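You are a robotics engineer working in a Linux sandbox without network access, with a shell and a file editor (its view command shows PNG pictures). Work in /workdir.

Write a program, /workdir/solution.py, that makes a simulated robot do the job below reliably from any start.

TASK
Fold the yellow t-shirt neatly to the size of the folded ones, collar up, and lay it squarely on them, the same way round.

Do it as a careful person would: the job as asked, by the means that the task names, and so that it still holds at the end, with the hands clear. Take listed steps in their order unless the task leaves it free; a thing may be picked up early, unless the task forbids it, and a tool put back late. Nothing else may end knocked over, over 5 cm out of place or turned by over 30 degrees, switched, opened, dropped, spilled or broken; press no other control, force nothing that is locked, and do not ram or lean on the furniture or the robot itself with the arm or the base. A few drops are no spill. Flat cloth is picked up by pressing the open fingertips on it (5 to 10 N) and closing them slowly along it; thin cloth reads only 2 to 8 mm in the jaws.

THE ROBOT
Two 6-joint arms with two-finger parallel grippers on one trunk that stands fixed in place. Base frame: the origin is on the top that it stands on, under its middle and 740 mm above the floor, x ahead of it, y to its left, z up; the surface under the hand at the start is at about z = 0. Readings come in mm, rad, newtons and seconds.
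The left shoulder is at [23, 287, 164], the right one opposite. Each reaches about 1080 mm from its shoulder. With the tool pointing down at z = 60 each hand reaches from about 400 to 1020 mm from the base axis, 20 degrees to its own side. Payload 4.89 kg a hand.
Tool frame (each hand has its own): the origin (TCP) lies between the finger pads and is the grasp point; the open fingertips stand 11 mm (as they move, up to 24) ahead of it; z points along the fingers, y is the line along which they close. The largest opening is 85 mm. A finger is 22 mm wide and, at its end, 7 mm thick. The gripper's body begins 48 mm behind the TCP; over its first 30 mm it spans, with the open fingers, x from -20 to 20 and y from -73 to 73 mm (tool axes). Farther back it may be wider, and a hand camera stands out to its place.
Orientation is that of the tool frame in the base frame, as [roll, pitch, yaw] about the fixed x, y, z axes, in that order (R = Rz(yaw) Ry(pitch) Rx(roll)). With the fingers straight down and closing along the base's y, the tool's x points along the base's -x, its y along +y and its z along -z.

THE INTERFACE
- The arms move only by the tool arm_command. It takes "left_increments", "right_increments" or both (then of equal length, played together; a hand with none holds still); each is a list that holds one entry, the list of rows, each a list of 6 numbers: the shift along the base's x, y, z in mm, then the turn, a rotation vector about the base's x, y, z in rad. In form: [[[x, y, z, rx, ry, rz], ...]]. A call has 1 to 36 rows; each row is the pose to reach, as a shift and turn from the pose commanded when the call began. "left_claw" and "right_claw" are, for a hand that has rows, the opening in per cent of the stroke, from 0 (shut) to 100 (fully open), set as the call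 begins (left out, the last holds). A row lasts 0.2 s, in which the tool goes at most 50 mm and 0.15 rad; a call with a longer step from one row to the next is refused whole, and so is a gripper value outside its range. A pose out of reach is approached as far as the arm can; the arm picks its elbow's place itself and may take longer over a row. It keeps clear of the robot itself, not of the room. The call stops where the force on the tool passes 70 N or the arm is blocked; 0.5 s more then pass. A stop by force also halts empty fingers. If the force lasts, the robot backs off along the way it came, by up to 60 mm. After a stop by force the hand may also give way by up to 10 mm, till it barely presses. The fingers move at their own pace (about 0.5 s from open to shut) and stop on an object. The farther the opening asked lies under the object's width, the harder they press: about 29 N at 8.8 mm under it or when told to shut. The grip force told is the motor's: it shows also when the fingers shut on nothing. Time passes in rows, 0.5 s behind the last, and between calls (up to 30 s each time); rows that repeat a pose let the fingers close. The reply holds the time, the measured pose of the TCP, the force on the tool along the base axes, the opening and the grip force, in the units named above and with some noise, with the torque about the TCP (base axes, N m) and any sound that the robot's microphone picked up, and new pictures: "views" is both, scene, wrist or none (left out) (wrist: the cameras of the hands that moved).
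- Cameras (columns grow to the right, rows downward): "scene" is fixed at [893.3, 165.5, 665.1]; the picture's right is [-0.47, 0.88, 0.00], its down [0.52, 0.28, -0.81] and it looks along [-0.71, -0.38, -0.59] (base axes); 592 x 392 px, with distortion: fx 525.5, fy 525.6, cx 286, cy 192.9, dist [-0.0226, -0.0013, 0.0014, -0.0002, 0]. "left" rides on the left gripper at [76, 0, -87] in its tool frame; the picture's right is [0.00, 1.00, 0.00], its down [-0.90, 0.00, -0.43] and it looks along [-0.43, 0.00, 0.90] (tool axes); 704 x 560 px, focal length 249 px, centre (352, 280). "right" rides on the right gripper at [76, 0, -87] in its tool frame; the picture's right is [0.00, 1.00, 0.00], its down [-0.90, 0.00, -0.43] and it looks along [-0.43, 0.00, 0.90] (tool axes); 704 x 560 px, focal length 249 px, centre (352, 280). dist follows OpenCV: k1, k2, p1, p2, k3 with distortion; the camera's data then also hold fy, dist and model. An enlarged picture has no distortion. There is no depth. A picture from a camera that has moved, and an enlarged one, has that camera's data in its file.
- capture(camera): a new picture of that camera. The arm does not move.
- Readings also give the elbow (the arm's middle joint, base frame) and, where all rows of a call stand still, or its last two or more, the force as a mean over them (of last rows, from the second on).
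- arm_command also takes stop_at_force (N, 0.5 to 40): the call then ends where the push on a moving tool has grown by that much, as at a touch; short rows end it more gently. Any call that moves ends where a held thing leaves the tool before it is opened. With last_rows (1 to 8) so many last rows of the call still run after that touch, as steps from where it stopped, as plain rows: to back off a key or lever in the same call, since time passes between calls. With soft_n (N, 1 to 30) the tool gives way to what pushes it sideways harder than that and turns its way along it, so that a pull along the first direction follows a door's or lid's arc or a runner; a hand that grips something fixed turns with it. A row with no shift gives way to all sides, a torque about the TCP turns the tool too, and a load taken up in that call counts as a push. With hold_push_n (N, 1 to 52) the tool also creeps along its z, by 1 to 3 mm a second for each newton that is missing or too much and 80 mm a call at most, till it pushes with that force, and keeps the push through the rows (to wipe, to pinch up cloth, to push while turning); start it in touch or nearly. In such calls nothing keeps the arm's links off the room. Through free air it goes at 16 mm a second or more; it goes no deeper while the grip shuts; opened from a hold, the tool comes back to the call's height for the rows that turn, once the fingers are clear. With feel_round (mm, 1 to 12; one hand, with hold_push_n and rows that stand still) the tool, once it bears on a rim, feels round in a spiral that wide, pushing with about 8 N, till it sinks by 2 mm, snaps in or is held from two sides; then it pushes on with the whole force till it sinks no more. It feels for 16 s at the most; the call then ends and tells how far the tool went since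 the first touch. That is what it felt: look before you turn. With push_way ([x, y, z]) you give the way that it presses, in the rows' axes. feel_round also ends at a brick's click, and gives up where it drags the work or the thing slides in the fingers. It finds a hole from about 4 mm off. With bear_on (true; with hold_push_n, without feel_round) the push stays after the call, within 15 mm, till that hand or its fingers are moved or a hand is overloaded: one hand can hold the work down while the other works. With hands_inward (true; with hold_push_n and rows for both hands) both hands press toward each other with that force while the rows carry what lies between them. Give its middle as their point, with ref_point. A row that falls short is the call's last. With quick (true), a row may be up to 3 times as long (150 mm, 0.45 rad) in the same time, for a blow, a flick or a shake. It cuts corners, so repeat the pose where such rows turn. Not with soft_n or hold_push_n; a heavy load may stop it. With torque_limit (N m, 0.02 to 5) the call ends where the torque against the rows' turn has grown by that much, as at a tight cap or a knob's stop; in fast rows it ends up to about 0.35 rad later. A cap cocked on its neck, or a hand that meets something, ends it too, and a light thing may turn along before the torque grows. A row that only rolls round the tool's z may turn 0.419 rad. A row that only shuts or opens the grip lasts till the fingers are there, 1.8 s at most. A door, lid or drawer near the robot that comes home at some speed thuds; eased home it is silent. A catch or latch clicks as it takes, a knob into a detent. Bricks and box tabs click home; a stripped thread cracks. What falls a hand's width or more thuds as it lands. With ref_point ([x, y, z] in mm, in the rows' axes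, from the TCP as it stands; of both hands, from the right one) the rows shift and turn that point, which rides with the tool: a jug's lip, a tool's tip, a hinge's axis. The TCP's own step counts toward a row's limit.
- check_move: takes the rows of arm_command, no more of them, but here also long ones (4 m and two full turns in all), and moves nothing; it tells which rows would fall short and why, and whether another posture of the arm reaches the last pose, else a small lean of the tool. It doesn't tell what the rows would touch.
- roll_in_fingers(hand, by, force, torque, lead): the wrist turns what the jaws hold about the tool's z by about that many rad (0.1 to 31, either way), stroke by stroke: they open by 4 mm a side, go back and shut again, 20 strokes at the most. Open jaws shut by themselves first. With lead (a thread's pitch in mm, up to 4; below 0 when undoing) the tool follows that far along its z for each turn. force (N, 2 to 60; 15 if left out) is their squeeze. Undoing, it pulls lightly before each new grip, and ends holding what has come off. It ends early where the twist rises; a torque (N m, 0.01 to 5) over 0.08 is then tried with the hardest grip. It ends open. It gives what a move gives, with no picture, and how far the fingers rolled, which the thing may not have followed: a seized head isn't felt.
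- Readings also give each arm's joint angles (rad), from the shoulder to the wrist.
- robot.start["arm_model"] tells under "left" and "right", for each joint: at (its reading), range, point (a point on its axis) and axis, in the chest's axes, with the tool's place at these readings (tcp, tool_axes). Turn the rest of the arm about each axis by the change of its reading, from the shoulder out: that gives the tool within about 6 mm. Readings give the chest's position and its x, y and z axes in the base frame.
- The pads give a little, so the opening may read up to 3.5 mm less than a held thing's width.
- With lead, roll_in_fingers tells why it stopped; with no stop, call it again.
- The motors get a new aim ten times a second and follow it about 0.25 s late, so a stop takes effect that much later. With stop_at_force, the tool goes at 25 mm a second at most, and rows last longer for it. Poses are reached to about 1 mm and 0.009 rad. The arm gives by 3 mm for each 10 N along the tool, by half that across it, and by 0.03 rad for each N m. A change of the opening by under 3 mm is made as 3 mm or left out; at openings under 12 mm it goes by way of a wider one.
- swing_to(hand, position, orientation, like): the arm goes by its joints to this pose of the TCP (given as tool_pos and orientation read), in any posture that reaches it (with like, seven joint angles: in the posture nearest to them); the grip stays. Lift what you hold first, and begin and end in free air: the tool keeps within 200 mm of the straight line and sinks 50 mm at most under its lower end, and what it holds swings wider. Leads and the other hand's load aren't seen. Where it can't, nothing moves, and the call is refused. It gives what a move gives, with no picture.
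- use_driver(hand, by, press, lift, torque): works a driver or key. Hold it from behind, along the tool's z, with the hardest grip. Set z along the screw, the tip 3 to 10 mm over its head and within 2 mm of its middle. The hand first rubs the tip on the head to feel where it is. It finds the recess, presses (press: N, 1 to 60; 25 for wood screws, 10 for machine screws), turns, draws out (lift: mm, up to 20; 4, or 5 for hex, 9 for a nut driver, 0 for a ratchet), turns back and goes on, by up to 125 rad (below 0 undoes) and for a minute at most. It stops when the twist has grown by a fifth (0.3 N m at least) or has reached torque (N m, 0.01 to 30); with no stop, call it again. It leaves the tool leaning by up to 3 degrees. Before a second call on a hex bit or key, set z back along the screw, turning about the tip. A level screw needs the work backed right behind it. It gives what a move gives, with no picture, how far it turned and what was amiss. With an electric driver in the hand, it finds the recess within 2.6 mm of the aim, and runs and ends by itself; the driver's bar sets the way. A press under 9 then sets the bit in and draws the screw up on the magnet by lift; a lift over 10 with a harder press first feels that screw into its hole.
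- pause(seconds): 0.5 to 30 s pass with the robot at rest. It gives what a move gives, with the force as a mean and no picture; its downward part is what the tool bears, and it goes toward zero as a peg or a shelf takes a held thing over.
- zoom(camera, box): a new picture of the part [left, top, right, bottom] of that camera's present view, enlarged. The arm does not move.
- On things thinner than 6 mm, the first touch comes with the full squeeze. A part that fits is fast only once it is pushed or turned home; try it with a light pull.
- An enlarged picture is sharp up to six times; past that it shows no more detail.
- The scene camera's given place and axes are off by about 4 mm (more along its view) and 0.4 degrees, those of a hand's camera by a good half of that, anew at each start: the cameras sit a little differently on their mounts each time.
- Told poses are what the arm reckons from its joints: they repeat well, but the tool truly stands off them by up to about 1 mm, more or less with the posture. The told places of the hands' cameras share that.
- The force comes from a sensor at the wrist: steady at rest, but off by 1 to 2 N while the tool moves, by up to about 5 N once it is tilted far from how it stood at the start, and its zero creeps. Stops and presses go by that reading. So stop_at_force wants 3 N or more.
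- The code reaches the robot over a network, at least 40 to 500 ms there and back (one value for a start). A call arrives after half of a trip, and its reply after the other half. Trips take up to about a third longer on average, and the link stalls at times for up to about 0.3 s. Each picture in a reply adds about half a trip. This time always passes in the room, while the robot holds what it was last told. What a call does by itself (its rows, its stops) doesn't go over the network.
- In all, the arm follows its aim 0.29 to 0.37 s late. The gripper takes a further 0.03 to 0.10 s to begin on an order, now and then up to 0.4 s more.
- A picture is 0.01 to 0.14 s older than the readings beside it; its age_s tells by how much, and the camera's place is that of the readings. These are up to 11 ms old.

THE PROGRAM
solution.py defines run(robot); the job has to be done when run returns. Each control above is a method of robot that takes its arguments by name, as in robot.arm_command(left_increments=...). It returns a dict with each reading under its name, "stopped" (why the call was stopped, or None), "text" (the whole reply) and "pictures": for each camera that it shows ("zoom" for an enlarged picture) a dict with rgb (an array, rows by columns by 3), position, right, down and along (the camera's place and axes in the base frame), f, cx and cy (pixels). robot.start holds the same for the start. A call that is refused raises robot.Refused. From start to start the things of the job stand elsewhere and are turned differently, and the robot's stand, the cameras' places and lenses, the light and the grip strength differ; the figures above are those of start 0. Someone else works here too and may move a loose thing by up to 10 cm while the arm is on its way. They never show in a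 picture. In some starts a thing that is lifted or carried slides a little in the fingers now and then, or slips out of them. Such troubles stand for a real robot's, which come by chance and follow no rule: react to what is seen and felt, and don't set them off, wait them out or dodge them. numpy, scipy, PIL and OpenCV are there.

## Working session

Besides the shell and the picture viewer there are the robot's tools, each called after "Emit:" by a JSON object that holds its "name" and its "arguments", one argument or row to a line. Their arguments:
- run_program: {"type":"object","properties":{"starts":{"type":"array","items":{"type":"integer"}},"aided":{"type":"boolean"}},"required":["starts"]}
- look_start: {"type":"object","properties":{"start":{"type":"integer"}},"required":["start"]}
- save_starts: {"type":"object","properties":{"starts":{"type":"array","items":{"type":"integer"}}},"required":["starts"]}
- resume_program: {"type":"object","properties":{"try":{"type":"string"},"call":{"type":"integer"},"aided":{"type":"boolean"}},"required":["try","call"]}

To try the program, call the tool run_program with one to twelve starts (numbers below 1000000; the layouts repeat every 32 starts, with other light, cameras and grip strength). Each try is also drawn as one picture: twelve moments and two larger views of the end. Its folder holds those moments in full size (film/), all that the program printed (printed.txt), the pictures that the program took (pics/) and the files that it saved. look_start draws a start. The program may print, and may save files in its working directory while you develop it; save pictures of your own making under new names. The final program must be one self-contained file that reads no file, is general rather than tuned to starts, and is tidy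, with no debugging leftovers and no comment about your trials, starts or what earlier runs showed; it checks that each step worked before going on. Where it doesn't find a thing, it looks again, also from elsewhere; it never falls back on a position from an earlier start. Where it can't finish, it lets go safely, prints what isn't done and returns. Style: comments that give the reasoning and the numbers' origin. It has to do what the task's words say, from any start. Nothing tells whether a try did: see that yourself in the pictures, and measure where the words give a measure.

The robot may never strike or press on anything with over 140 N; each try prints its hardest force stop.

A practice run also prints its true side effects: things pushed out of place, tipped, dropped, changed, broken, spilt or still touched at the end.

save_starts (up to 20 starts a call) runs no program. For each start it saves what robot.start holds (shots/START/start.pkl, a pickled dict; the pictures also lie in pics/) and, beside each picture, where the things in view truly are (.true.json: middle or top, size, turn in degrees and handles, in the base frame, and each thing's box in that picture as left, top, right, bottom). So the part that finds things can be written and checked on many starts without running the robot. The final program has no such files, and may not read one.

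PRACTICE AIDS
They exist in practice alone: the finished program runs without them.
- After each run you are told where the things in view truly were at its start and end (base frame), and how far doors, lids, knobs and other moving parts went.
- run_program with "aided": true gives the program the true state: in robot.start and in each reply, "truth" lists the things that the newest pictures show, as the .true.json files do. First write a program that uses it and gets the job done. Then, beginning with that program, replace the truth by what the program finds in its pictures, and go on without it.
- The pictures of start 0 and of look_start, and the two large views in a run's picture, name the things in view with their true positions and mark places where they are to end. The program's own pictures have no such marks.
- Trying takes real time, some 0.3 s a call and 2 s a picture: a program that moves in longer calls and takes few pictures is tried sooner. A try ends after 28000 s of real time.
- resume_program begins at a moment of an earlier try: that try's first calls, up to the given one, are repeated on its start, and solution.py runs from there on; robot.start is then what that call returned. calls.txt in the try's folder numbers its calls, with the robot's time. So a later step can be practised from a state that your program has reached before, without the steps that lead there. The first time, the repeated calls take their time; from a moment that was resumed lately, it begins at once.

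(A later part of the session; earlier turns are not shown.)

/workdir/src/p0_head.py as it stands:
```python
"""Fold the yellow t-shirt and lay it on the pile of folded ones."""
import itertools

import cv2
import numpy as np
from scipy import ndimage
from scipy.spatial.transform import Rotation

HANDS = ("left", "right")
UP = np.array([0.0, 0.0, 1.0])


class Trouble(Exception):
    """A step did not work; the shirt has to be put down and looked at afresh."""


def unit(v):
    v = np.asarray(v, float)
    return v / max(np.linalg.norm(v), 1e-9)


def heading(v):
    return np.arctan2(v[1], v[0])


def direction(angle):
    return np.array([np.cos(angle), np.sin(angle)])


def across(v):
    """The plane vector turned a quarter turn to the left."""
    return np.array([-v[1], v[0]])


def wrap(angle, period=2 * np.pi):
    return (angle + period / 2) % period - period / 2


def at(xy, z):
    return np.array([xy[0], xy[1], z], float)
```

```bash
cd /workdir && cat src/p4_job.py
```

```text
# ---------------------------------------------------------------- handling the cloth

AWKWARD = 1.15  # the most that Planner.awkwardness may be for a move to be worth planning
TURNS = np.radians(np.arange(0, 360, 15))
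SHOULDER = 165.0  # held here, just past the seams, both sleeves and the collar lie down flat
LENGTH = 425.0  # from the neck points to the hem, once the shirt has hung from its shoulders


def lean_to(way, degrees):
    """The lean that tips the gripper's body toward a way, so that the fingers trail."""
    return np.radians(degrees) * across(unit(way))


class Grip:
    """A place to pinch, the heading along which the fingers close, and the cloth's top there."""

    def __init__(self, xy, closing, top=6.0, floor=0.0):
        self.xy, self.yaw, self.top, self.floor = np.asarray(xy), closing - np.pi / 2, top, floor

    def approach(self):
        return [Pose(at(self.xy, self.floor + self.top + 70), self.yaw),
                Pose(at(self.xy, self.floor + self.top + 10), self.yaw, "level"),
                Pose(at(self.xy, self.floor + 3), self.yaw, "level")]


class Station:
    """A place for two hands that hold cloth between them: at v in a frame, either side of its axis."""

    def __init__(self, frame, v, z, span, wish=(0.0, 0.0)):
        self.frame, self.v, self.z, self.span, self.wish = frame, v, z, span, wish

    def bearing(self, side):
        """The heading from the right hand to the left one, if that is on this side of the frame."""
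        return wrap(heading(side * self.frame.side) - np.pi / 2)

    def poses(self, side, yaws):
        """yaws: those of the hands when the line between them runs along y."""
        return {hand: Pose(at(self.frame.place((sign * self.span / 2, self.v)), self.z),
                           yaws[hand] + self.bearing(side), wish=self.wish)
                for hand, sign in zip(HANDS, (side, -side))}


def frame_of(grips):
    """The frame midway between two grips, the first of which is on its positive side."""
    return Frame((grips[0].xy + grips[1].xy) / 2, heading(grips[0].xy - grips[1].xy) - np.pi / 2)


def carrying(grips, stations, first=0):
    """The ways that take two grips through stations, for each way of sharing them between the hands."""
    for side in (1, -1):
        held = dict(zip(HANDS, grips[::side]))
        bearing = Station(frame_of(grips), 0, 0, 0).bearing(side)
        yaws = {hand: grip.yaw - bearing for hand, grip in held.items()}
        poses = [station.poses(side, yaws) for station in stations]
        ways = {hand: held[hand].approach()[first:] + [pair[hand] for pair in poses] for hand in HANDS}
        if not crossed(ways):
            yield ways


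def sharing(tracks):
    """Each way of giving one or two tracks to the hands."""
    options = (dict(zip(hands, tracks)) for hands in itertools.permutations(HANDS, len(tracks)))
    return [ways for ways in options if not crossed(ways)]


def folding(grip, target, height, lean):
    """The track that turns a flap over. Its arch is lower than a half circle, so that the flap
    stays slack and does not lift the cloth under it."""
    way = target - grip.xy
    return grip.approach() + [
        Pose(at(grip.xy + way * (1 - np.cos(turn)) / 2,
                3 + (height - 3) * turn / np.pi + 0.38 * np.linalg.norm(way) * np.sin(turn)),
             grip.yaw, wish=lean_to(way, lean * turn / np.pi))
        for turn in np.radians([30, 60, 90, 120, 150, 180])]


def laying(frame, v, span, hang, drag):
    """Stations that lay a hanging cloth out with its held edge at v. Going down at 45 degrees pays
    it out as fast as it lands; the drag at the end pulls out what wrinkles are left."""
    return [Station(frame, v + hang + drag + 20, hang + 35, span),
            Station(frame, v + hang / 2 + drag, hang / 2 + 20, span),
            Station(frame, v + drag, 22, span), Station(frame, v, 10, span)]


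class Job:
    def __init__(self, robot):
        self.room = Room(robot.start)
        self.hands = Hands(robot, self.room.walls)
        self.planner = self.hands.planner
        self.eyes = Eyes(self.hands, self.room)
        self.spot = None  # where the shirt is thought to be
        self.goals = []  # (awkwardness, frame) of the places where it can be folded

    def find_pile(self):
        """Its widest outline is halfway up the top shirt."""
        pile = self.room.pile
        self.room.pile = Pile(self.eyes.look(pile and pile.centre, teal, PILE_TOP - 10))

    def find_shirt(self, height=4):
        shape = self.eyes.look(self.spot, yellow, height)
        self.spot = (shape.outline.min(0) + shape.outline.max(0)) / 2
        return shape

    # ---- single moves

    def follow(self, ways, **options):
        """A move that has to run to its end, with the cloth still in every hand that had it."""
        holding = [hand for hand in ways if self.hands.holds(hand)]
        stopped = self.hands.move(ways, **options)
        if stopped or not all(map(self.hands.holds, holding)):
            raise Trouble(f"a move went wrong: {stopped or 'the cloth slipped out'}")

    def pinch(self, plan, opening, thick=False):
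        """Press the open fingertips on the cloth and shut them. Returns whether all hands hold it."""
        hands = list(plan.ways)
        self.follow(plan.part(0, 1), opening=opening)
        self.hands.move(plan.part(2, 2), step=6, **({"stop_at_force": 5} if thick else {}))
        if thick:
            self.hands.stay(hands, 3, hold_push_n=8)
        self.hands.stay(hands, opening=0, hold_push_n=7)
        if all(map(self.hands.holds, hands)):
            return True
        self.hands.stay(hands, opening=opening)
        return False

    def let_go(self, hands, opening=26, sweep=None):
        """Open, and brush the ridge that the pinch made over in the direction of sweep."""
        self.hands.stay(hands, opening=opening)
        if sweep is not None:
            poses = {hand: self.hands.pose(hand) for hand in hands}
            self.hands.move({hand: [Pose(p.tip + at(30 * unit(sweep), 6), p.yaw, wish=p.lean)]
                             for hand, p in poses.items()}, step=15)

    def stretch(self, span):
        """Draw the hands apart until the cloth is taut, at most to span. Returns their distance."""
        left, right = (self.hands.pose(hand) for hand in HANDS)
        middle, half = (left.tip + right.tip) / 2, span / 2 * unit(left.tip - right.tip)
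        self.hands.move({"left": [Pose(middle + half, left.yaw, wish=left.lean)],
                         "right": [Pose(middle - half, right.yaw, wish=right.lean)]},
                        step=6, stop_at_force=3)
        return np.linalg.norm(self.hands.pose("left").tip - self.hands.pose("right").tip)

    def put_down(self):
        """After a mishap: trail whatever is still held down onto free table and let it go."""
        holding = [hand for hand in HANDS if self.hands.holds(hand)]
        try:
            if holding:
                poses = {hand: self.hands.pose(hand) for hand in holding}
                self.spot = self.goals[0][1].place((0, 200))
                shift = self.spot - np.mean([pose.tip[:2] for pose in poses.values()], 0)
                for hand in set(HANDS) - set(holding):
                    self.hands.travel({hand: parked(hand)})
                self.hands.move({hand: [Pose(at(p.tip[:2] + shift / 2, max(p.tip[2], 150)), p.yaw),
                                        Pose(at(p.tip[:2] + shift, 60), p.yaw)]
                                 for hand, p in poses.items()})
        except Trouble:
            pass
        self.hands.stay(HANDS, opening=40)

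    # ---- spreading the shirt out

    def fold_awkwardness(self, frame, limit=AWKWARD):
        """How hard the folds would be for the arms, with the shirt lying face down in this frame."""
        worst = self.planner.awkwardness(self.finish_options(frame), limit)
        for side in (1, -1):
            if worst < limit:
                tracks = [self.side_track(frame, side, uv)[2::6]
                          for uv in ((side * 229, 127), (side * 140, LENGTH - 18))]
                worst = max(worst, self.planner.awkwardness(sharing(tracks), limit))
        return worst

    def choose_goals(self):
        """Places for the folds, turned no more from the pile than two hands can turn the shirt."""
        facing = self.room.pile.frame.angle + np.pi
        angles = [angle for angle in TURNS if abs(wrap(angle - facing)) < np.radians(110)]
        outline = PATTERN * (1, LENGTH / 405)
        for overlap in (0, 25):
            goals = [(self.fold_awkwardness(frame), frame)
                     for frame in self.room.places(outline, angles, overlap)]
            self.goals = sorted((goal for goal in goals if goal[0] < AWKWARD), key=lambda goal: goal[0])
            if self.goals:
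                return
        raise Trouble("there is no room to fold the shirt")

    def lay_out(self, grips, choices, v, span, hang, drag):
        """Lift the shirt by two grips, stretch it and lay it out in the cheapest frame within reach.
        choices: (cost, frame) pairs. Returns False if none is within reach."""
        start, width = frame_of(grips), np.linalg.norm(grips[0].xy - grips[1].xy)
        slack = max(width, span - 70)
        ranked, least = [], np.inf
        for cost, frame in sorted(choices, key=lambda choice: choice[0]):
            limit = min(AWKWARD, least + 0.3 - cost)
            if limit > 0:
                options = carrying(grips, laying(frame, v, span, hang, drag)[::3], first=2)
                awkward = self.planner.awkwardness(options, limit)
                if awkward < limit:
                    ranked.append((cost + awkward, frame))
                    least = min(least, cost + awkward)
        for _, frame in sorted(ranked, key=lambda choice: choice[0])[:8]:
            stations = [Station(start, 0, grips[0].floor + 130, width),
                        Station(frame, v + hang + drag + 20, hang + 35, slack)]
            stations += laying(frame, v, span, hang, drag)
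            plan = self.hands.best_plan(carrying(grips, stations), together=[4])
            if plan:
                break
        else:
            return False
        if self.pinch(plan, 30, thick=any(grip.floor for grip in grips)):
            self.follow(plan.part(3, 4))
            slack = span - (self.stretch(span + 8) - 8)
            ways = plan.part(6)
            for left, right in zip(ways["left"], ways["right"]):
                inward = slack / 2 * unit(right.tip - left.tip)
                left.tip, right.tip = left.tip + inward, right.tip - inward
            self.follow(ways, step=40)
            self.let_go(HANDS)
            self.spot = frame.place((0, v + hang / 2))
        return True

    def lay_by_ends(self, shape, tried):
        """The two points of a heap that lie farthest apart are mostly corners of the shirt, and
        hanging from them it falls open. It is laid out along the table, away from the pile."""
        chords = [[shape.farthest(sign * direction(angle)) for sign in (1, -1)] for angle in TURNS[:12]]
        chords.sort(key=lambda ends: -np.linalg.norm(ends[0] - ends[1]))
        towards_pile = np.pi / 2 * np.sign(self.room.pile.centre[1])
        outline = np.array([[-205, 0], [205, 0], [205, 80], [110, 320], [-110, 320], [-205, 80]])
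        choices = [(0.6 * abs(wrap(frame.angle - towards_pile)), frame)
                   for frame in self.room.places(outline, TURNS, overlap=10)]
        for ends in chords[3 * (tried % 3):]:
            grips = []
            for end in ends:
                xy = end + 15 * unit(shape.centre - end)
                floor = PILE_TOP * (self.room.pile.distance(xy) < 5)
                grips.append(Grip(xy, heading(ends[0] - ends[1]), 30, floor))
            # The bulk of the heap is to trail, so that the side that was up stays up.
            if frame_of(grips).local(shape.centre)[1] < 0:
                grips.reverse()
            if self.lay_out(grips, choices, 0, 420, 345, 10):
                return
        raise Trouble("the shirt lies out of the arms' reach")

    def lay_by_shoulders(self, shape, frame):
        """Hanging from its shoulders the shirt straightens out. It goes to a place for folding, or
        else is turned toward one as far as the arms can. Returns False if they cannot do either."""
        grips, v = [], np.interp(SHOULDER, *HALF_PATTERN[:7].T)
        for side in (1, -1):
            spot, inward = shape.nearest(frame.place((side * SHOULDER, v)))
            grips.append(Grip(spot + 13 * inward, heading(across(inward))))
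        move = v + 12, 2 * SHOULDER + 10, LENGTH - v - 25, 30
        if self.lay_out(grips, self.goals, *move):
            return True
        wanted = self.goals[0][1].angle
        angles = [a for a in TURNS if abs(wrap(a - wanted)) < abs(wrap(frame.angle - wanted))]
        outline = np.clip(PATTERN, (-180, 0), (180, 330))
        return self.lay_out(grips, [(abs(wrap(place.angle - wanted)), place)
                                    for place in self.room.places(outline, angles, overlap=10)], *move)

    def spread(self):
        """Work on the shirt until it lies flat and face down. Returns its silhouette and frame."""
        by_ends = 0
        for _ in range(TUNE["spreads"]):
            shape = self.find_shirt()
            frame, misfit = on_neck(shape, fit_shirt(shape).frame)
            note("spread", area=shape.area, misfit=misfit, print=shape.print_area, at=frame.origin, angle=np.degrees(frame.angle))
            if shape.area > 85000 and shape.print_area < 100:
                if misfit < 2.8 and lies_flat(shape, frame):
                    if self.fold_awkwardness(on_axis(shape, frame), AWKWARD + 0.2) < AWKWARD + 0.2:
                        return shape, frame
                if misfit < TUNE["misfit"] and self.lay_by_shoulders(shape, frame):
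                    continue
            self.lay_by_ends(shape, by_ends)
            by_ends += 1
        raise Trouble("the shirt does not come to lie flat")

    # ---- folding

    def side_track(self, frame, side, uv, height=15):
        """The pinch gathers cloth and the bend uses some, which brings the fold 7 mm farther in."""
        mirror = side * (self.room.pile.width + 14) - uv[0]
        return folding(Grip(frame.place(uv), frame.angle + np.pi / 2, 8),
                       frame.place((mirror, uv[1])), height, TUNE["side_lean"])

    def fold_sides(self, shape, frame):
        """Fold each side over onto the back, by its sleeve and its hem corner, until nothing of
        it sticks out. Returns the silhouette and frame of the strip."""
        frame, half = on_axis(shape, frame), self.room.pile.width / 2
        for side, height in ((1, 15), (-1, 22)):
            for attempt in range(4):
                local, spots = frame.local(shape.outline) * (side, 1), []
                upper, lower = local[local[:, 1] < 250], local[local[:, 1] >= 250]
                if upper[:, 0].max() > half + 24:
                    spots.append(upper[upper[:, 0] > upper[:, 0].max() - 2].mean(0) + (-17, 3))
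                if lower[:, 0].max() > half + 24:
                    out = lower[lower[:, 0] > half + 18]
                    v = out[(out @ (1, 1)).argmax(), 1] - 18
                    spots.append(((side * shape.ends(frame, v=v)).max() - 12, v))
                note("side", side=side, spots=np.array(spots))
                if not spots:
                    break
                tracks = [self.side_track(frame, side, (side * u, v), height) for u, v in spots]
                plan = (self.hands.best_plan(sharing(tracks)) if len(tracks) == 1 or np.linalg.norm(
                    tracks[0][0].tip - tracks[1][0].tip) > 120 else None) or self.hands.best_plan(sharing(tracks[:1]))
                if attempt == 3 or not plan:
                    raise Trouble("a side cannot be folded in")
                if self.pinch(plan, 26):
                    self.follow(plan.part(3), step=32)
                    self.let_go(list(plan.ways), sweep=-side * frame.side)
                shape = self.find_shirt(8)
                moved, misfit = on_neck(shape, frame)
                note("neck", misfit=misfit, shift=frame.local(moved.origin))
                if misfit < 2.8:
                    hem = frame.place((0, LENGTH))
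                    frame = Frame(moved.origin, heading(hem - moved.origin))
        return shape, frame

    # ---- onto the pile

    def shoulder_grips(self, frame, shape=None):
        half = self.room.pile.width / 2 - 17
        return [Grip(frame.place((u, 12 + (shape.ends(frame, u=u)[0] if shape else 16))), frame.angle, 25)
                for u in (half, -half)]

    def s_stations(self, frame, grips, length):
        pile, span = self.room.pile, np.linalg.norm(grips[0].xy - grips[1].xy)
        back = Frame(pile.frame.origin, pile.frame.angle + np.pi)
        v = frame.local(frame_of(grips).origin)[1]
        hang, hem = length - v - 16, 2 * pile.length + 18 - length
        turn = pile.length + TUNE["over"]
        top = PILE_TOP + hang - (turn - hem)
        wish = lean_to(back.down, 30)
        return [Station(frame_of(grips), 30, 150, span), Station(frame_of(grips), 60, hang + 40, span),
                Station(back, 25 - hem, PILE_TOP + hang + 40, span), Station(back, -hem, PILE_TOP + hang, span),
                Station(back, -turn, top, span),
                Station(back, -(turn + v) / 2 + 20, (top + PILE_TOP + 24) / 2 + 25, span, wish / 2),
                Station(back, -v - TUNE["short"], PILE_TOP + 24, span, wish)]

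    def t_stations(self, grips, flip):
        pile, span = self.room.pile, np.linalg.norm(grips[0].xy - grips[1].xy)
        start = frame_of(grips)
        back = Frame(pile.frame.origin, pile.frame.angle + np.pi)
        hang, end = pile.length - 12, pile.length - TUNE["t_inset"]
        wish = lean_to(pile.frame.down, 30)
        return [Station(start, -50 * flip, 130, span), Station(start, -60 * flip, hang + 85, span),
                Station(back, 0, PILE_TOP + hang + 35, span), Station(back, -20, PILE_TOP + hang, span),
                Station(back, 20 - end, PILE_TOP + 35, span, wish), Station(back, -end, PILE_TOP + 16, span, wish)]

    def finish_options(self, frame):
        over_pile = Station(Frame(self.room.pile.centre, self.room.pile.frame.angle + np.pi), 0, 260, 150)
        return [{hand: way[:1] for hand, way in ways.items()}
                for ways in carrying(self.shoulder_grips(frame), [over_pile], first=2)]

    def finish(self, shape, frame):
        pile = self.room.pile
        length = np.mean([shape.ends(frame, u=u)[1] for u in (-50, 0, 50)])
        note("strip", length=length, widths=np.array([shape.ends(frame, v=v) for v in (60, 150, 250, 380)]))
        mode = TUNE["finish"]
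        if mode == "S":
            self.find_pile()
            grips = self.shoulder_grips(frame, shape)
            plan = self.hands.best_plan(carrying(grips, self.s_stations(frame, grips, length)), together=[5])
            if not plan or not self.pinch(plan, 32, thick=True):
                raise Trouble("the strip cannot be taken")
            self.follow(plan.part(3, 5), step=40, views="scene")
            self.follow(plan.part(6, 7), step=30, views="scene")
            self.follow(plan.part(8), step=30, views="scene")
            self.let_go(HANDS, sweep=-self.room.pile.frame.down)
        else:
            if mode == "X":
                us = shape.ends(frame, v=length - 25)[::-1] + (-18, 18)
                spots = [(u, shape.ends(frame, u=u)[1] - 11) for u in us]
                fold = pile.length + 10
            else:
                spots = [frame.local(grip.xy) for grip in self.shoulder_grips(frame, shape)]
                fold = pile.length + 18
            tracks = [folding(Grip(frame.place((u, v)), frame.angle, 25), frame.place((u, 2 * fold - v)), 24, 35) for u, v in spots]
            plan = self.hands.best_plan(sharing(tracks))
            if not plan or not self.pinch(plan, 32, thick=True):
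                raise Trouble("the strip cannot be taken")
            self.follow(plan.part(3), step=32)
            sign = 1 if mode == "X" else -1
            self.let_go(HANDS, sweep=-sign * frame.down)
            self.find_pile()
            self.spot = frame.place((0, fold - sign * 110))
            shape = self.find_shirt(15)
            v = shape.ends(frame, u=0)[(sign + 1) // 2]
            middle = shape.ends(frame, v=v - sign * 30).mean()
            note("package", v=shape.ends(frame, u=0), u=shape.ends(frame, v=v - sign * 30))
            opening, inset, closing, u = TUNE["t_grip"]
            grips = [Grip(frame.place((middle + s * u, shape.ends(frame, u=middle + s * u)[(sign + 1) // 2] - sign * inset)),
                          frame.angle + s * sign * np.radians(closing), 45) for s in (1, -1)]
            plan = self.hands.best_plan(carrying(grips, self.t_stations(grips, sign)), together=[5])
            if not plan or not self.pinch(plan, opening, thick=True):
                raise Trouble("the package cannot be taken")
            self.follow(plan.part(3, 5), step=40, views="scene")
            self.follow(plan.part(6), step=30, views="scene")
            self.let_go(HANDS, opening, sweep=self.room.pile.frame.down if TUNE["t_sweep"] else None)
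        self.spot = self.room.pile.centre

    def neat(self):
        pile = self.room.pile
        shape = self.find_shirt(PILE_TOP + 14)
        local = pile.frame.local(shape.outline)
        off = np.r_[local.min(0) - (-pile.width / 2, 0), local.max(0) - (pile.width / 2, pile.length)]
        note("result", off=off, fill=shape.area / np.prod(np.ptp(local, axis=0)), print=shape.print_area)
        return np.abs(off).max() < 20


def on_axis(shape, frame):
    """The frame turned so that it runs from the neck to the middle of the hem."""
    hem = np.mean([shape.ends(frame, v=v) for v in (320, 340, 360)])
    return Frame(frame.origin, frame.angle + np.arctan2(hem, 340))


def lies_flat(shape, frame):
    """Flat, the shirt covers 133 000 mm2, with both sleeves out and both hem corners in place."""
    if shape.area < 122000 or shape.ends(frame, u=0)[1] < 380:
        return False
    frame = on_axis(shape, frame)
    spots = [(side * u, v) for side in (1, -1) for u, v in ((185, 125), (120, 385))]
    return sample(shape.depth, frame.place(spots)).min() > 0


def run(robot):
    job = Job(robot)
    job.find_pile()
    note("room", table=job.room.table, pile=job.room.pile.centre, angle=np.degrees(job.room.pile.frame.angle), size=np.array([job.room.pile.width, job.room.pile.length]))
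    job.choose_goals()
    note("goals", n=len(job.goals), best=np.array([[c * 100, np.degrees(f.angle), *f.place((0, 207))] for c, f in job.goals[:3]]))
    try:
        job.finish(*job.fold_sides(*job.spread()))
        job.neat()
    except Trouble as why:
        print("not done:", why)
        note("trouble", why=why)
        job.put_down()
        job.find_shirt()
```

```bash
cd /workdir && cat dev/fake.py dev/dev2.py dev/tune.py dev/build.py dev/mont.py dev/util.py dev/layouts.py dev/dbg.py; ls runs | tail -20; ls shots
```

```text
# kinematic stand-in with a cartoon cloth: checks reach, call forms and program flow
import sys,os,time; sys.path.insert(0,'/workdir/dev')
import numpy as np,cv2
from scipy.spatial.transform import Rotation as R
import layouts as LY
from util import project,load
EXTRA={12:(np.array([229,-243.]),np.radians(-10)),4:(np.array([300,330.]),np.pi)}
def rot(a): return np.array([[np.cos(a),-np.sin(a)],[np.sin(a),np.cos(a)]])
HEAP=np.array([[0,0],[25,30],[60,110],[55,190],[0,246],[-60,240],[-128,200],[-120,120],[-60,60],[-30,10]],float)
OP1=np.array([[-215,-12],[215,-12],[225,60],[150,130],[95,215],[140,235],[125,335],[20,310],[-60,268],[-75,272],[-85,252],[-105,228],[-128,212],[-150,208],[-152,192],[-205,120],[-228,30]],float)
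class Fake:
    class Refused(Exception): pass
    def __init__(s,k,g):
        s.k=k; s.g=g; s.start=LY.start(k); s.r=dict(s.start); s.r['pictures']={}; s.room=LY.room(k); s.mingap=99
        t=LY.things(k)['yellow t-shirt']; C=np.array(t['corners'])[:,:2]; oc=np.array(t['own_corners'])[:,:2]
        i,j=max(((i,j) for i in range(4) for j in range(4)),key=lambda ij:np.linalg.norm(C[ij[0]]-C[ij[1]]))
        A,B=sorted([C[i],C[j]],key=lambda p:np.linalg.norm(oc[2:]-p,axis=1).min()); s.A=A
        s.poly=g['Frame'](A,g['heading'](B-A)).place(HEAP); s.state='heap'; s.z=4; s.print=None
        pc,pa=LY.pile(k) or EXTRA[k%32]; s.T=g['Frame'](pc-109*g['direction'](pa+np.pi),pa+np.pi); s.held=None
    def tip(s,h):
        return np.array(s.r[h+'_tool_pos'])+24*R.from_euler('xyz',s.r[h+'_orientation']).as_matrix()[:,2]
    def arm_command(s,**a):
        r=dict(s.r); g=s.g; F=g['Frame']; hs=[h for h in('left','right') if h+'_increments' in a]
        assert len({len(a[h+'_increments'][0]) for h in hs})==1
        for h in hs:
            rows=np.array(a[h+'_increments'][0]); assert 1<=len(rows)<=36
            assert np.linalg.norm(np.diff(np.r_[[[0]*6],rows][:,:3],axis=0),axis=1).max()<=50
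            Q=R.from_rotvec(np.r_[[[0]*3],rows[:,3:]]); assert (Q[1:]*Q[:-1].inv()).magnitude().max()<=.15
            r[h+'_tool_pos']=(r[h+'_tool_pos']+rows[-1,:3]).tolist(); r[h+'_orientation']=(Q[-1]*R.from_euler('xyz',r[h+'_orientation'])).as_euler('xyz').tolist()
            if h+'_claw' in a: r[h+'_opening']=max(a[h+'_claw']*.85,2.3)
        r['time_s']=round(r['time_s']+.2*len(rows)+.8,1); r['stopped']=None; s.r=r
        c=a.get(hs[0]+'_claw')
        if c==0: s.held={h:s.tip(h)[:2] for h in hs}
        elif c and s.held: s.drop({h:s.tip(h)[:2] for h in s.held}); s.held=None
        return r
    def drop(s,now):
        g=s.g; F=g['Frame']; a=np.array(list(s.held.values())); b=np.array(list(now.values())); P=g['PATTERN']*(1,425/405)
        if s.T.local(b.mean(0))[1]>-20 and abs(s.T.local(b.mean(0))[0])<30 and s.state in('folding',):
            s.poly=s.T.place([[-92,10],[92,10],[92,220],[-92,220]]); s.z=56; return
        if s.state=='heap':
            i=np.linalg.norm(a-s.A,axis=1).argmin(); d=g['heading'](b[1-i]-b[i])
            s.poly=b.mean(0)+OP1[:,:1]*g['direction'](d)+OP1[:,1:]*g['direction'](d-np.pi/2); s.state='op1'
            s.F=F(b.mean(0)-127*g['direction'](d)+244*g['direction'](d-np.pi/2),d+np.radians(42))
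            Q=s.F.place(P); n=g['direction'](d-np.pi/2); t=(Q-b.mean(0))@n; s.poly=Q-np.minimum(t+12,0)[:,None]*n
            Q=s.F.place(g['spaced'](P,4)[0]); t=(Q-b.mean(0))@n; s.poly=Q-np.minimum(t+12,0)[:,None]*n
        elif s.state=='op1' or abs(s.F.local(a.mean(0))[0])<30 and s.state=='flat':
            i=s.F.local(a)[:,0].argmax(); ang=g['heading'](b[i]-b[1-i])-np.pi/2
            s.F=F(b.mean(0)-75*g['direction'](ang),ang); s.poly=s.F.place(g['spaced'](P,4)[0]); s.state='flat'
        else:
            L=s.F.local(s.poly); p,q=s.F.local(a.mean(0)),s.F.local(b.mean(0)); m=(p+q)/2; s.state='folding'
            if abs(p[0]-q[0])>abs(p[1]-q[1]): L[:,0]=np.minimum(L[:,0],m[0]-7) if p[0]>q[0] else np.maximum(L[:,0],m[0]+7)
            elif p[1]>q[1]: L[:,1]=np.minimum(L[:,1],m[1]-8)
            else: L[:,1]=2*m[1]-np.minimum(L[:,1],m[1]-8)
            s.poly=s.F.place(L)
    def pic(s,h,box=None):
        ax=R.from_euler('xyz',s.r[h+'_orientation']).as_matrix()
        c=dict(position=s.r[h+'_tool_pos']+ax@[76,0,-87],right=ax@[0,1,0],down=ax@[-.9024,0,-.4309],along=ax@[-.4309,0,.9024],f=249.,cx=352.,cy=280.); W,H=704,560
        if box:
            z=704/(box[2]-box[0]); c.update(f=249*z,cx=(352-box[0])*z,cy=(280-box[1])*z); H=int((box[3]-box[1])*z)
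        im=np.full((H,W,3),(90,85,80),np.uint8)
        def fill(P,z,col):
            uv=project(c,np.c_[P,np.full(len(P),z)]); uv=uv[np.isfinite(uv).all(1)]
            cv2.fillPoly(im,[np.round(np.clip(uv,-2e4,2e4)*16).astype(np.int32)],col,cv2.LINE_AA,4)
        t=np.clip(s.room['table'],(-150,-1200),(2000,1200))
        for e,col in((8,(40,30,20)),(0,(170,168,155))): fill(np.array([[t[0,0],t[0,1]-e],[t[1,0]+e,t[0,1]-e],[t[1,0]+e,t[1,1]+e],[t[0,0],t[1,1]+e]]),0,col)
        fill(s.T.place([[-89,22],[-51,0],[-30,12],[30,12],[51,0],[89,22],[89,216],[-89,216]]),32,(10,100,110)); fill(s.poly,s.z,(180,150,25))
        c['rgb']=im; return c
    def zoom(s,camera,box): return dict(pictures={'zoom':s.pic(camera,box)})
    def capture(s,camera): return dict(pictures={camera:s.pic(camera)})
if __name__=='__main__':
    src=open('/workdir/solution.py').read(); tune={}
    args=[a for a in sys.argv[1:] if '=' not in a]
    for a in sys.argv[1:]:
        if '=' in a: tune.update(eval('dict('+a+')'))
    for k in args:
        d=f'/workdir/tmp/f{k}'; os.makedirs(d,exist_ok=True); os.chdir(d)
        if os.path.exists('log.txt'): os.remove('log.txt')
        g={}; exec(compile(src,'solution.py','exec'),g); g.get('TUNE',{}).update(tune); t=time.time(); f=Fake(int(k),g); g['run'](f)
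        L=open('log.txt').read().splitlines() if os.path.exists('log.txt') else []
        print(k,f'{time.time()-t:.0f}s sim {f.r["time_s"]:.0f}',[l.split('angle=')[1].split('.')[0] for l in L if l.startswith('@ spread')][1:],'cost',[l.split('cost=')[1].split()[0] if 'cost=' in l else 'X' for l in L if l.startswith(('@ plan','@ noplan'))],[l[:60] for l in L if l.startswith(('@ result','@ trouble'))] or L[-1:],flush=True)
# ---- development only
import time,json
LOG=open('log.txt','a')
def log(*a):
    print(*a,file=LOG,flush=True)
def note(tag,**k):
    f=lambda v: np.round(v).astype(int).tolist() if isinstance(v,np.ndarray) else round(float(v),1) if isinstance(v,(float,np.floating)) else v
    log('@',tag,' '.join(f'{a}={f(b)}' for a,b in k.items()),f'cpu={time.process_time()-CPU0:.0f}')
CPU0=time.process_time()
class Spy:
    def __init__(s,robot):
        s._r=robot; s.start=robot.start; s.Refused=robot.Refused; s.n=0; s.t0=time.time()
    def __getattr__(s,name):
        f=getattr(s._r,name)
        def call(**a):
            t=time.time(); r=f(**a); s.n+=1
            hs=[h for h in HANDS if h+'_increments' in a]
            n=len(a[hs[0]+'_increments'][0]) if hs else 0
            ex={k.replace('left_',''):(round(v) if isinstance(v,float) else v) for k,v in a.items() if 'increments' not in k and k not in('box','right_claw')}
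            log(f"  #{s.n} {name[:4]} {n}r {ex} real {time.time()-t:.0f}/{time.time()-s.t0:.0f} t {r.get('time_s')}",*[f"| {h[0]} {np.round(r[h+'_tool_pos']).astype(int).tolist()} F{np.round(r[h+'_force']).astype(int).tolist()} o{r[h+'_opening']}" for h in hs],(r.get('stopped') or '')[:130])
            if r.get('pictures') and r.get('truth'): log('   TRUTH',s.n,json.dumps([t for t in r['truth'] if 'blue' not in t['name']]))
            return r
        return call
_bp=Hands.best_plan
def _best_plan(self,options,together=()):
    p=_bp(self,options,together)
    if p: note('plan',gap=p.gap,cost=p.cost,yaw=np.degrees([[w[p.given[3]].yaw,w[-1].yaw] for w in p.ways.values()]),end=np.array([w[-1].tip for w in p.ways.values()]),lean=np.degrees([w[-1].lean for w in p.ways.values()]))
    else: note('noplan')
    return p
Hands.best_plan=_best_plan
_run=run
def run(robot):
    import traceback
    p=robot.start['pictures'].get('scene')
    k=None
    if p is not None:
        k=min(SCENES,key=lambda k:np.linalg.norm(np.subtract(SCENES[k],p['position'])))
        if np.linalg.norm(np.subtract(SCENES[k],p['position']))<1: TUNE.update(VARS.get(k,{}))
    log('variant',k,TUNE)
    try: _run(Spy(robot))
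    except Exception as e:
        log(traceback.format_exc()); print('EXC',repr(e)[:100])
TUNE=dict(spreads=4,misfit=4.6,side_lean=20,finish='S',over=10,short=5,t_inset=18,t_grip=(40,8,0,70),t_sweep=1)
VARS={}
import sys,glob,pickle,os,numpy as np
parts=sorted(glob.glob('src/p*.py'))
dev='final' not in sys.argv
if dev: parts+=['dev/dev2.py','dev/tune.py']
src=''.join(open(p).read() for p in parts)
if dev:
    tp={int(os.path.basename(d)):np.round(pickle.load(open(d+'/start.pkl','rb'))['pictures']['scene']['position'],1).tolist() for d in glob.glob('shots/*')}
    src+=f'\nSCENES={tp}\n'
open('solution.py','w').write(src); compile(src,'solution.py','exec'); print('built',len(src.splitlines()),'lines')
import sys; sys.path.insert(0,'dev')
from util import *
exec(open('src/p0_head.py').read()+open('src/p2_see.py').read())
def tile(p,half=140,z=4):
    c=load(p); rgb,seen=top_view(c,z); m=largest(yellow(rgb)&seen); ce=GRID[m].mean(0) if m.any() else GRID[seen].mean(0)
    g=190/max(np.percentile(rgb[m][:,0],90),1) if m.any() else 1
    return np.clip(ortho(c,ce[0]-2*half,ce[0]+2*half,ce[1]-2*half,ce[1]+2*half,res=1.5,z=z)*g,0,255).astype(np.uint8)
if __name__=='__main__':
    run=sys.argv[1]; ks=sys.argv[2].split(','); n=int(sys.argv[3]); ims=[];lab=[]
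    for k in ks:
        ps=sorted(glob.glob(f'runs/{run}_start{k}/pics/*zoom.png'))[-n:]
        for i in range(n):
            ims.append(tile(ps[i]) if i<len(ps) else np.zeros((9,9,3),np.uint8)); lab.append(k)
    sheet(ims,n,'tmp/a.png',w=int(sys.argv[4]) if len(sys.argv)>4 else 280,labels=lab)
import numpy as np,cv2,json,glob,os
def load(path):
    path=path.replace('.png','')
    d=json.load(open(path+'.json')); d={k:(np.array(v) if isinstance(v,list) else v) for k,v in d.items()}
    d['rgb']=cv2.imread(path+'.png')[:,:,::-1].copy(); return d
def project(c,P):
    Q=np.asarray(P,float)-c['position']; z=Q@c['along']; z=np.where(z>1,z,np.nan); x=Q@c['right']/z; y=Q@c['down']/z
    if c.get('dist') is not None:
        k1,k2,p1,p2,k3=c['dist']; r2=x*x+y*y; r2=np.where(r2<1.5,r2,np.nan); g=1+k1*r2+k2*r2**2+k3*r2**3
        x,y=x*g+2*p1*x*y+p2*(r2+2*x*x),y*g+p1*(r2+2*y*y)+2*p2*x*y
    return np.stack([c['cx']+c['f']*x,c['cy']+c.get('fy',c['f'])*y],-1)
def ortho(c,x0,x1,y0,y1,res=2,z=0):
    X,Y=np.meshgrid(np.arange(x0,x1,res),np.arange(y0,y1,res),indexing='ij')
    uv=np.nan_to_num(project(c,np.stack([X,Y,0*X+z],-1)),nan=-99).astype(np.float32)
    return cv2.remap(c['rgb'],uv[...,0],uv[...,1],cv2.INTER_LINEAR)
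def grid(im,x0,y0,res,step=100):
    im=im.copy()
    for x in range(int(np.ceil(x0/step))*step,int(x0+im.shape[0]*res),step):
        r=int((x-x0)/res); cv2.line(im,(0,r),(8,r),(255,0,0),1); cv2.putText(im,str(x),(10,r+4),0,.35,(255,0,0),1)
        for y in range(int(np.ceil(y0/step))*step,int(y0+im.shape[1]*res),step): cv2.circle(im,(int((y-y0)/res),r),1,(255,0,0),-1)
    for y in range(int(np.ceil(y0/step))*step,int(y0+im.shape[1]*res),step):
        c=int((y-y0)/res); cv2.putText(im,str(y),(c-12,10),0,.33,(255,0,0),1)
    return im
def sheet(ims,cols,out,w=None,labels=None):
    if w: ims=[cv2.resize(i,(w,int(i.shape[0]*w/i.shape[1])),interpolation=cv2.INTER_AREA) for i in ims]
    H=max(i.shape[0] for i in ims); W=max(i.shape[1] for i in ims); n=len(ims); R=-(-n//cols)
    S=np.zeros((R*H,cols*W,3),np.uint8)
    for k,i in enumerate(ims):
        i=np.ascontiguousarray(i)
        if labels: cv2.putText(i,str(labels[k]),(3,i.shape[0]-6),0,.5,(255,255,255),3); cv2.putText(i,str(labels[k]),(3,i.shape[0]-6),0,.5,(200,0,0),1)
        S[k//cols*H:k//cols*H+i.shape[0],k%cols*W:k%cols*W+i.shape[1]]=i
    cv2.imwrite(out,S[:,:,::-1])
import json,pickle,numpy as np
EDGE={k:560 for k in range(32)}; EDGE.update({k:510 for k in (1,3,4,5,8,11,16,17,23,24,25,28,31)}); EDGE.update({14:460,20:460})
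SIDE={}
for w,ks in ((525,(0,7,8,9,13,15,19,21,24,26,28,29)),(575,(1,4,11,17,25,31)),(625,(2,10,14,18,22,27)),(675,(3,)),(725,(20,30)),(775,(5,16)),(876,(23,))):
    for k in ks: SIDE[k]=w
def things(k):
    th={}
    for c in ('scene','left','right'):
        for t in json.load(open(f'/workdir/shots/{k}/pics/000_{c}.true.json'))['things']: th[t['name']]=t
    return th
def start(k): return pickle.load(open(f'/workdir/shots/{k}/start.pkl','rb'))
def room(k):
    k%=32
    if k in (6,12): return dict(walls=np.array([[-2000,-520],[730,2000.]]),table=np.array([[-65,-520],[730,2000.]]))
    return dict(walls=np.array([[EDGE[k]-795,-2000],[2000.,SIDE[k]]]),table=np.array([[EDGE[k]-795,-2000],[EDGE[k],SIDE[k]]],float))
if __name__=='__main__':
    for k in range(32):
        th=things(k); t=th.get('folded teal t-shirt'); y=th['yellow t-shirt']
        print(k,EDGE[k],SIDE.get(k),t and {a:b for a,b in t.items() if a in('centre','middle','yaw','turn','yaw_deg')},y['centre'][:2])
    print(t)
def pile(k):
    k%=32
    for j in (k,k+32,k+64,k+96):
        try: t=things(j).get('folded teal t-shirt')
        except FileNotFoundError: continue
        if t: return np.array(t['centre'][:2]),np.radians(t['yaw']+90)
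import sys,os; sys.path.insert(0,'/workdir/dev')
from fake import *
src=open('/workdir/solution.py').read(); os.chdir('/workdir/tmp')
G={}; exec(compile(src,'solution.py','exec'),G); globals().update({k:v for k,v in G.items() if k not in('project','__name__')})
f=Fake(int(sys.argv[1]),G); job=Job(f); job.find_pile()
010_start44
010_start6
010_start70
010_start76
011_start6
012_start0
012_start23
012_start6
013_start102
013_start108
013_start12
013_start134
013_start140
013_start166
013_start172
013_start38
013_start44
013_start6
013_start70
013_start76
0
1
10
102
108
11
12
13
134
14
140
15
16
166
17
172
18
19
2
20
21
22
23
24
25
26
27
28
29
3
30
31
32
36
38
4
41
43
44
46
5
52
6
7
70
76
8
9
```

```bash
cd /workdir && cat dev/e5.py; cat dev/t_heap2.py
```

```text
import itertools
def lean_to(way,deg):
    # body leans toward `way`, fingers point back
    return np.radians(deg)*across(unit(way))
def e_look(H,c=(410,150)):
    up={h:Pose(at(H.pose(h).tip,max(H.pose(h).tip[2],130)),H.pose(h).yaw) for h in HANDS}
    H.move({'left':[up['left'],Pose([c[0]+70,c[1],500],0,[0,.2])],'right':[up['right'],Pose([480,-280,330],0)]},opening=50)
    pic=H.robot.zoom(camera='left',box=[352-190,10,352+190,312])['pictures']['zoom']
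    if type(H.robot._r).__name__=='F5': return Shape(H.robot._r.mask(globals()))
    rgb,seen=top_view(pic,4); return Shape(largest(yellow(rgb)&seen))
def best_plan(H,tracks,hands=None):
    # tracks: list (one per grip) of list of Pose with yaw mod pi
    best=None
    for hs in hands or itertools.permutations(HANDS,len(tracks)):
        ways={}
        for h,t in zip(hs,tracks):
            o=[]
            for k in (-2,-1,0,1,2):
                w=[Pose(p.tip,p.yaw+k*np.pi,p.lean,p.wish) for p in t]
                g=min(H.planner.gaps(h,p).max() for p in w)
                ys=np.array([p.yaw for p in w])-(-0.5 if h=='left' else 0.5)
                if np.abs(ys).max()<2.9: o.append((np.abs(ys).max()+0.1*max(20-g,0),w))
            if o: ways[h]=min(o,key=lambda q:q[0])[1]
        if len(ways)<len(tracks): continue
        p=H.plan(ways); cost=p.strain+0.3*max(CLEARANCE+4-p.gap,0)
        if best is None or cost<best[0]: best=cost,p
    log('plan',{h:np.round(w[-1].yaw,2) for h,w in best[1].ways.items()},'gap',round(best[1].gap),'strain',round(best[1].strain,2))
    return best[1]
def approach(xy,closing,top=6):
    y=closing-np.pi/2
    return [Pose(at(xy,top+70),y),Pose(at(xy,top+10),y,'level'),Pose(at(xy,3),y,'level')]
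def e_pinch(H,plan,opening,floor=None):
    H.move(plan.part(0,1),opening=opening)
    H.move(plan.part(2,2),step=6,**({} if floor is None else dict(stop_at_force=5)))
    if floor: H.stay(list(plan.ways),3,hold_push_n=8)
    H.stay(list(plan.ways),1,opening=0,hold_push_n=7)
def e_release(H,hands,way,opening=26,sweep=30):
    H.stay(hands,1,opening=opening)
    if sweep: H.move({h:[Pose(H.pose(h).tip+at(sweep*unit(way),6),H.pose(h).yaw,wish=H.pose(h).lean)] for h in hands},step=15)
def e_lay(H,pts,closings,F,vg,span,length,extra,stretch,lean):
    # pts ordered left,right ; F: target frame
    tracks=[]; ax=heading(pts[0]-pts[1]); sg=np.sign(F.side[1]); turn=wrap(heading(sg*F.side)-ax)
    for p,c,s in zip(pts,closings,(sg,-sg)):
        y=c-np.pi/2+turn
        tracks.append(approach(p,c,30 if length<360 and vg==0 else 6)+[Pose(at(p,110),c-np.pi/2),Pose(at(F.place((s*(span/2-20),vg+length+extra+25)),length+35),y)])
    plan=best_plan(H,tracks,[HANDS]); e_pinch(H,plan,30); H.move(plan.part(3))
    mid=(H.pose('left').tip+H.pose('right').tip)/2
    H.move({h:[Pose(mid+at(s*F.side*(span/2+35),0),H.pose(h).yaw,wish=H.pose(h).lean)] for h,s in zip(HANDS,(sg,-sg))},step=6,stop_at_force=3,views='scene')
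    L=np.linalg.norm(H.pose('left').tip-H.pose('right').tip); log('span',L); L-=stretch
    w=lean_to(-F.down,lean)
    H.move({h:[Pose(at(F.place((s*L/2,vg+extra+10)),22),H.pose(h).yaw,wish=w),Pose(at(F.place((s*L/2,vg)),10),H.pose(h).yaw,wish=w)] for h,s in zip(HANDS,(sg,-sg))},step=40)
    e_release(H,HANDS,-F.down,sweep=30 if lean else 0)
def arc(p,q,closing,lean,top,z1,hr=0.75):
    R=np.linalg.norm(q-p)/2; y=closing-np.pi/2; t=approach(p,closing,top)
    for a in np.radians([30,60,90,120,150,180]):
        k=(1-np.cos(a))/2
        t.append(Pose(at(p+(q-p)*k,3+(z1-3)*a/np.pi+hr*R*np.sin(a)),y,wish=lean_to(q-p,lean*a/np.pi)))
    return t
def e_fold(H,pairs,closing,lean,opening,top,z1,hr=.75,floor=None):
    plan=best_plan(H,[arc(p,q,closing,lean,top,z1,hr) for p,q in pairs])
    e_pinch(H,plan,opening,floor); H.move(plan.part(3),step=32)
    e_release(H,list(plan.ways),pairs[0][1]-pairs[0][0])
def edge_v(S,F,u,sign):
    L=F.local(S.points); v=L[np.abs(L[:,0]-u)<6,1]; return v.max() if sign>0 else v.min()
def edge_u(S,F,v,sign):
    L=F.local(S.points); u=L[np.abs(L[:,1]-v)<6,0]; return u.max() if sign>0 else u.min()
def run(robot):
    k=variant(robot); robot=Spy(robot); H=Hands(robot); H.planner.walls=np.array([[-2000,-520],[725,2000.]])
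    u2,par2,sl,lean,lf,tr=VARS[k]; log('variant',k,VARS[k])
    t=robot.shirt(); c=np.array(t['centre'][:2]); C=np.array(t['corners'])[:,:2]
    i,j=max(((i,j) for i in range(4) for j in range(4)),key=lambda ij:np.linalg.norm(C[ij[0]]-C[ij[1]]))
    A,B=sorted([C[i],C[j]],key=lambda p:-p[1]); cl=heading(A-B)+np.pi/2
    e_lay(H,[A+15*unit(c-A),B+15*unit(c-B)],[cl,cl],Frame((260,150),0),0,400,340,10,8,0)
    S=e_look(H); f=fit_shirt(S); F=f.frame; log('fit',F.origin,F.angle,f.score)
    pts=[];cls=[]
    for s in sorted((1,-1),key=lambda s:-s*F.side[1]):
        vg=np.interp(u2,[62,142,246],[9,48,124]); q=F.place((s*u2,vg)); dist=np.linalg.norm(S.outline-q,axis=1); e=S.outline[dist.argmin()]
        n=-unit(S.outward(S.outline[np.linalg.norm(S.outline-e,axis=1)<15]).mean(0))
        pts.append(e+13*n); cls.append(heading(across(n) if par2 else n))
    vg+=12
    e_lay(H,pts,cls,Frame((630,130),np.pi),vg,2*u2-20,405-vg,30,8,0 if par2 else 30)
    S=e_look(H); f=fit_shirt(S); F=f.frame; log('fit',F.origin,F.angle,f.score)
    for s in (1,-1):
        h=F.local(S.farthest(F.down+s*F.side)); h=np.array([edge_u(S,F,h[1]-20,s)-s*12,h[1]-18])
        tip=F.local(S.farthest(s*F.side))+(-s*17,3)
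        if sl=='cuff': tip=np.array([edge_u(S,F,tip[1]+30,s)-s*16,tip[1]+30])
        log('side',s,h,tip)
        e_fold(H,[(F.place(p),F.place((2*s*95-p[0],p[1]))) for p in (tip,h)],F.angle+np.pi/2,lean,26,8,15)
        S=e_look(H)
    vh=np.mean([edge_v(S,F,u,1) for u in (-60,0,60)]); log('hem at',vh)
    fold=228
    if lf=='Xv': P=[(u,edge_v(S,F,u,1)-11) for u in (edge_u(S,F,vh-25,-1)+18,edge_u(S,F,vh-25,1)-18)]; cl=F.angle; op=32
    if lf=='Xu': P=[(edge_u(S,F,vh-22,s)-s*12,vh-20) for s in (-1,1)]; cl=F.angle+np.pi/2; op=36
    if lf=='X1': P=[(0,edge_v(S,F,0,1)-12)]; cl=F.angle; op=28
    if lf=='Yv': P=[(u,edge_v(S,F,u,-1)+12) for u in (-76,76)]; cl=F.angle; op=32
    if lf=='Yv': fold=222
    e_fold(H,[(F.place(p),F.place((p[0],2*fold-p[1]))) for p in P],cl,35,op,25,24,.8,floor=1)
    S=e_look(H)
    # G: frame of the package, origin at the middle of the fold edge, down toward the collar
    sg=-1 if lf=='Yv' else 1; vf=edge_v(S,F,0,sg); uc=(edge_u(S,F,vf-sg*30,1)+edge_u(S,F,vf-sg*30,-1))/2
    G=Frame(F.place((uc,vf)),F.angle+(np.pi if sg>0 else 0)); log('package',G.local(S.points).min(0),G.local(S.points).max(0))
    if tr=='one':
        p=robot.truth.get('folded teal t-shirt') or {'centre':[229,-243],'yaw':-100}; a=np.radians(p['yaw']+90); T=Frame(np.array(p['centre'][:2])-114*direction(a),a); z0=42; us=[0]
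    else: T=Frame((540,140),np.pi); z0=0; us=[-70,70]
    turn=wrap(T.angle-G.angle+(np.pi if sg>0 else 0)); tracks=[]
    for u in us:
        p=G.place((u,18)); y=G.angle-np.pi/2; w=lean_to(-T.down,30); u=-u if sg>0 else u
        tracks.append(approach(p,G.angle,45)+[Pose(at(G.place((-u if sg>0 else u,150)),200),y),Pose(at(G.place((-u if sg>0 else u,215)),300),y),Pose(at(T.place((u,250)),z0+250),y+turn),Pose(at(T.place((u,35)),z0+35),y+turn,wish=w),Pose(at(T.place((u,18)),z0+18),y+turn,wish=w)])
    plan=best_plan(H,tracks,[('right',)] if tr=='one' else None); e_pinch(H,plan,56,1)
    H.move(plan.part(3,5),step=36,views='scene'); H.move(plan.part(6),step=30)
    e_release(H,list(plan.ways),-T.down,opening=45,sweep=0)
    if tr=='one':
        H.move({'right':[Pose(at(H.pose('right').tip,160),H.pose('right').yaw),Pose([400,-240,400],0,[0,.2])]},views='scene')
        H.robot.zoom(camera='right',box=[352-190,10,352+190,312])
    else: e_look(H)
VARS={6:(140,0,'tip',35,'Xv','one'),12:(140,1,'cuff',35,'Xu','one'),38:(170,0,'cuff',0,'Xv','two'),44:(170,1,'tip',0,'Yv','one'),
70:(100,0,'tip',35,'X1','one'),76:(100,1,'cuff',35,'Yv','two'),102:(140,0,'cuff',0,'Yv','one'),108:(140,1,'tip',35,'Xv','two'),
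134:(170,0,'tip',35,'X1','one'),140:(170,1,'cuff',35,'Xu','two'),166:(120,0,'cuff',35,'Xv','one'),172:(155,0,'tip',0,'Xu','one')}
import sys; sys.path.insert(0,'dev')
from layouts import things
from util import *
exec(open('src/p0_head.py').read()+open('src/p2_see.py').read())
ims=[];lab=[]
for k in (0,13,15,17,18,19,21,25):
    c=load(f'runs/006_start{k}/pics/002_zoom.png'); t=things(k)['yellow t-shirt']; C=np.array(t['corners'])[:,:2]; oc=np.array(t['own_corners'])[:,:2]
    i,j=max(((i,j) for i in range(4) for j in range(4)),key=lambda ij:np.linalg.norm(C[ij[0]]-C[ij[1]]))
    A,B=sorted([C[i],C[j]],key=lambda p:np.linalg.norm(oc[2:]-p,axis=1).min()); F=Frame(A,heading(B-A))
    rgb,seen=top_view(c,12); S=Shape(largest(yellow(rgb)&seen),rgb)
    ch=[[S.farthest(s*direction(a)) for s in (1,-1)] for a in np.radians(np.arange(0,180,5))]; ch.sort(key=lambda e:-np.linalg.norm(e[0]-e[1]))
    print(k,S.area,F.local(S.centre).round(),'cam',F.local(c['position'][:2]).round(),[(round(np.linalg.norm(e[0]-e[1])),F.local(e).round().astype(int).tolist()) for e in ch[:12:3]])
    U,V=np.meshgrid(np.arange(-170,110,.7),np.arange(-30,290,.7)); P=F.place(np.stack([U,V],-1))
    uv=np.nan_to_num(project(c,np.dstack([P,0*U+12])),nan=-9).astype(np.float32); im=cv2.remap(c['rgb'],uv[...,0],uv[...,1],cv2.INTER_LINEAR)
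    im=np.clip(im*(200/np.percentile(im,95)),0,255).astype(np.uint8)
    for p,col in [(A,(255,0,0)),(B,(255,0,0))]+[(q,(0,0,255)) for q in oc]:
        u,v=F.local(p); cv2.circle(im,(int((u+170)/.7),int((v+30)/.7)),3,col,-1)
    ims.append(im); lab.append(k)
    if k==0: np.save('tmp/heap.npy',F.local(S.outline[::4]))
sheet(ims[:4],4,'tmp/a.png',labels=lab)
```

```bash
cd /workdir && python3 dev/t_heap2.py; ls runs | grep 006
```

```text
0 34616.0 [-25. 138.] cam [-81. 147.] [(266, [[12, 4], [-121, 235]]), (266, [[11, 3], [-120, 235]]), (265, [[17, 8], [-123, 234]]), (264, [[5, 2], [-117, 236]])]
13 34448.0 [-26. 139.] cam [-96. 190.] [(266, [[10, 5], [-122, 236]]), (265, [[10, 5], [-121, 236]]), (265, [[9, 5], [-119, 236]]), (254, [[39, 41], [-124, 234]])]
15 33572.0 [-24. 139.] cam [-72. 130.] [(263, [[11, 6], [-120, 233]]), (262, [[10, 5], [-118, 234]]), (261, [[19, 12], [-121, 233]]), (258, [[24, 19], [-121, 233]])]
17 34400.0 [-23. 137.] cam [-91. 210.] [(267, [[15, 5], [-122, 235]]), (266, [[16, 7], [-122, 235]]), (266, [[12, 4], [-120, 235]]), (262, [[7, 4], [-117, 235]])]
18 34580.0 [-29. 137.] cam [-157.  194.] [(262, [[15, 12], [-125, 233]]), (262, [[15, 12], [-124, 234]]), (261, [[16, 14], [-126, 233]]), (251, [[56, 61], [-128, 232]])]
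19 33840.0 [-23. 137.] cam [-24. 174.] [(264, [[11, 4], [-118, 234]]), (263, [[16, 8], [-119, 234]]), (263, [[21, 12], [-119, 234]]), (249, [[47, 48], [-119, 234]])]
21 35096.0 [-26. 140.] cam [-74. 264.] [(269, [[16, 9], [-124, 239]]), (269, [[9, 5], [-123, 240]]), (267, [[7, 5], [-121, 240]]), (252, [[57, 64], [-124, 239]])]
25 35308.0 [-26. 133.] cam [-141.  240.] [(271, [[12, -1], [-124, 233]]), (270, [[11, -1], [-123, 233]]), (269, [[16, 3], [-126, 232]]), (259, [[38, 31], [-126, 232]])]
006_start0
006_start13
006_start15
006_start17
006_start18
006_start19
006_start21
006_start25
006_start26
006_start29
006_start8
006_start9
```

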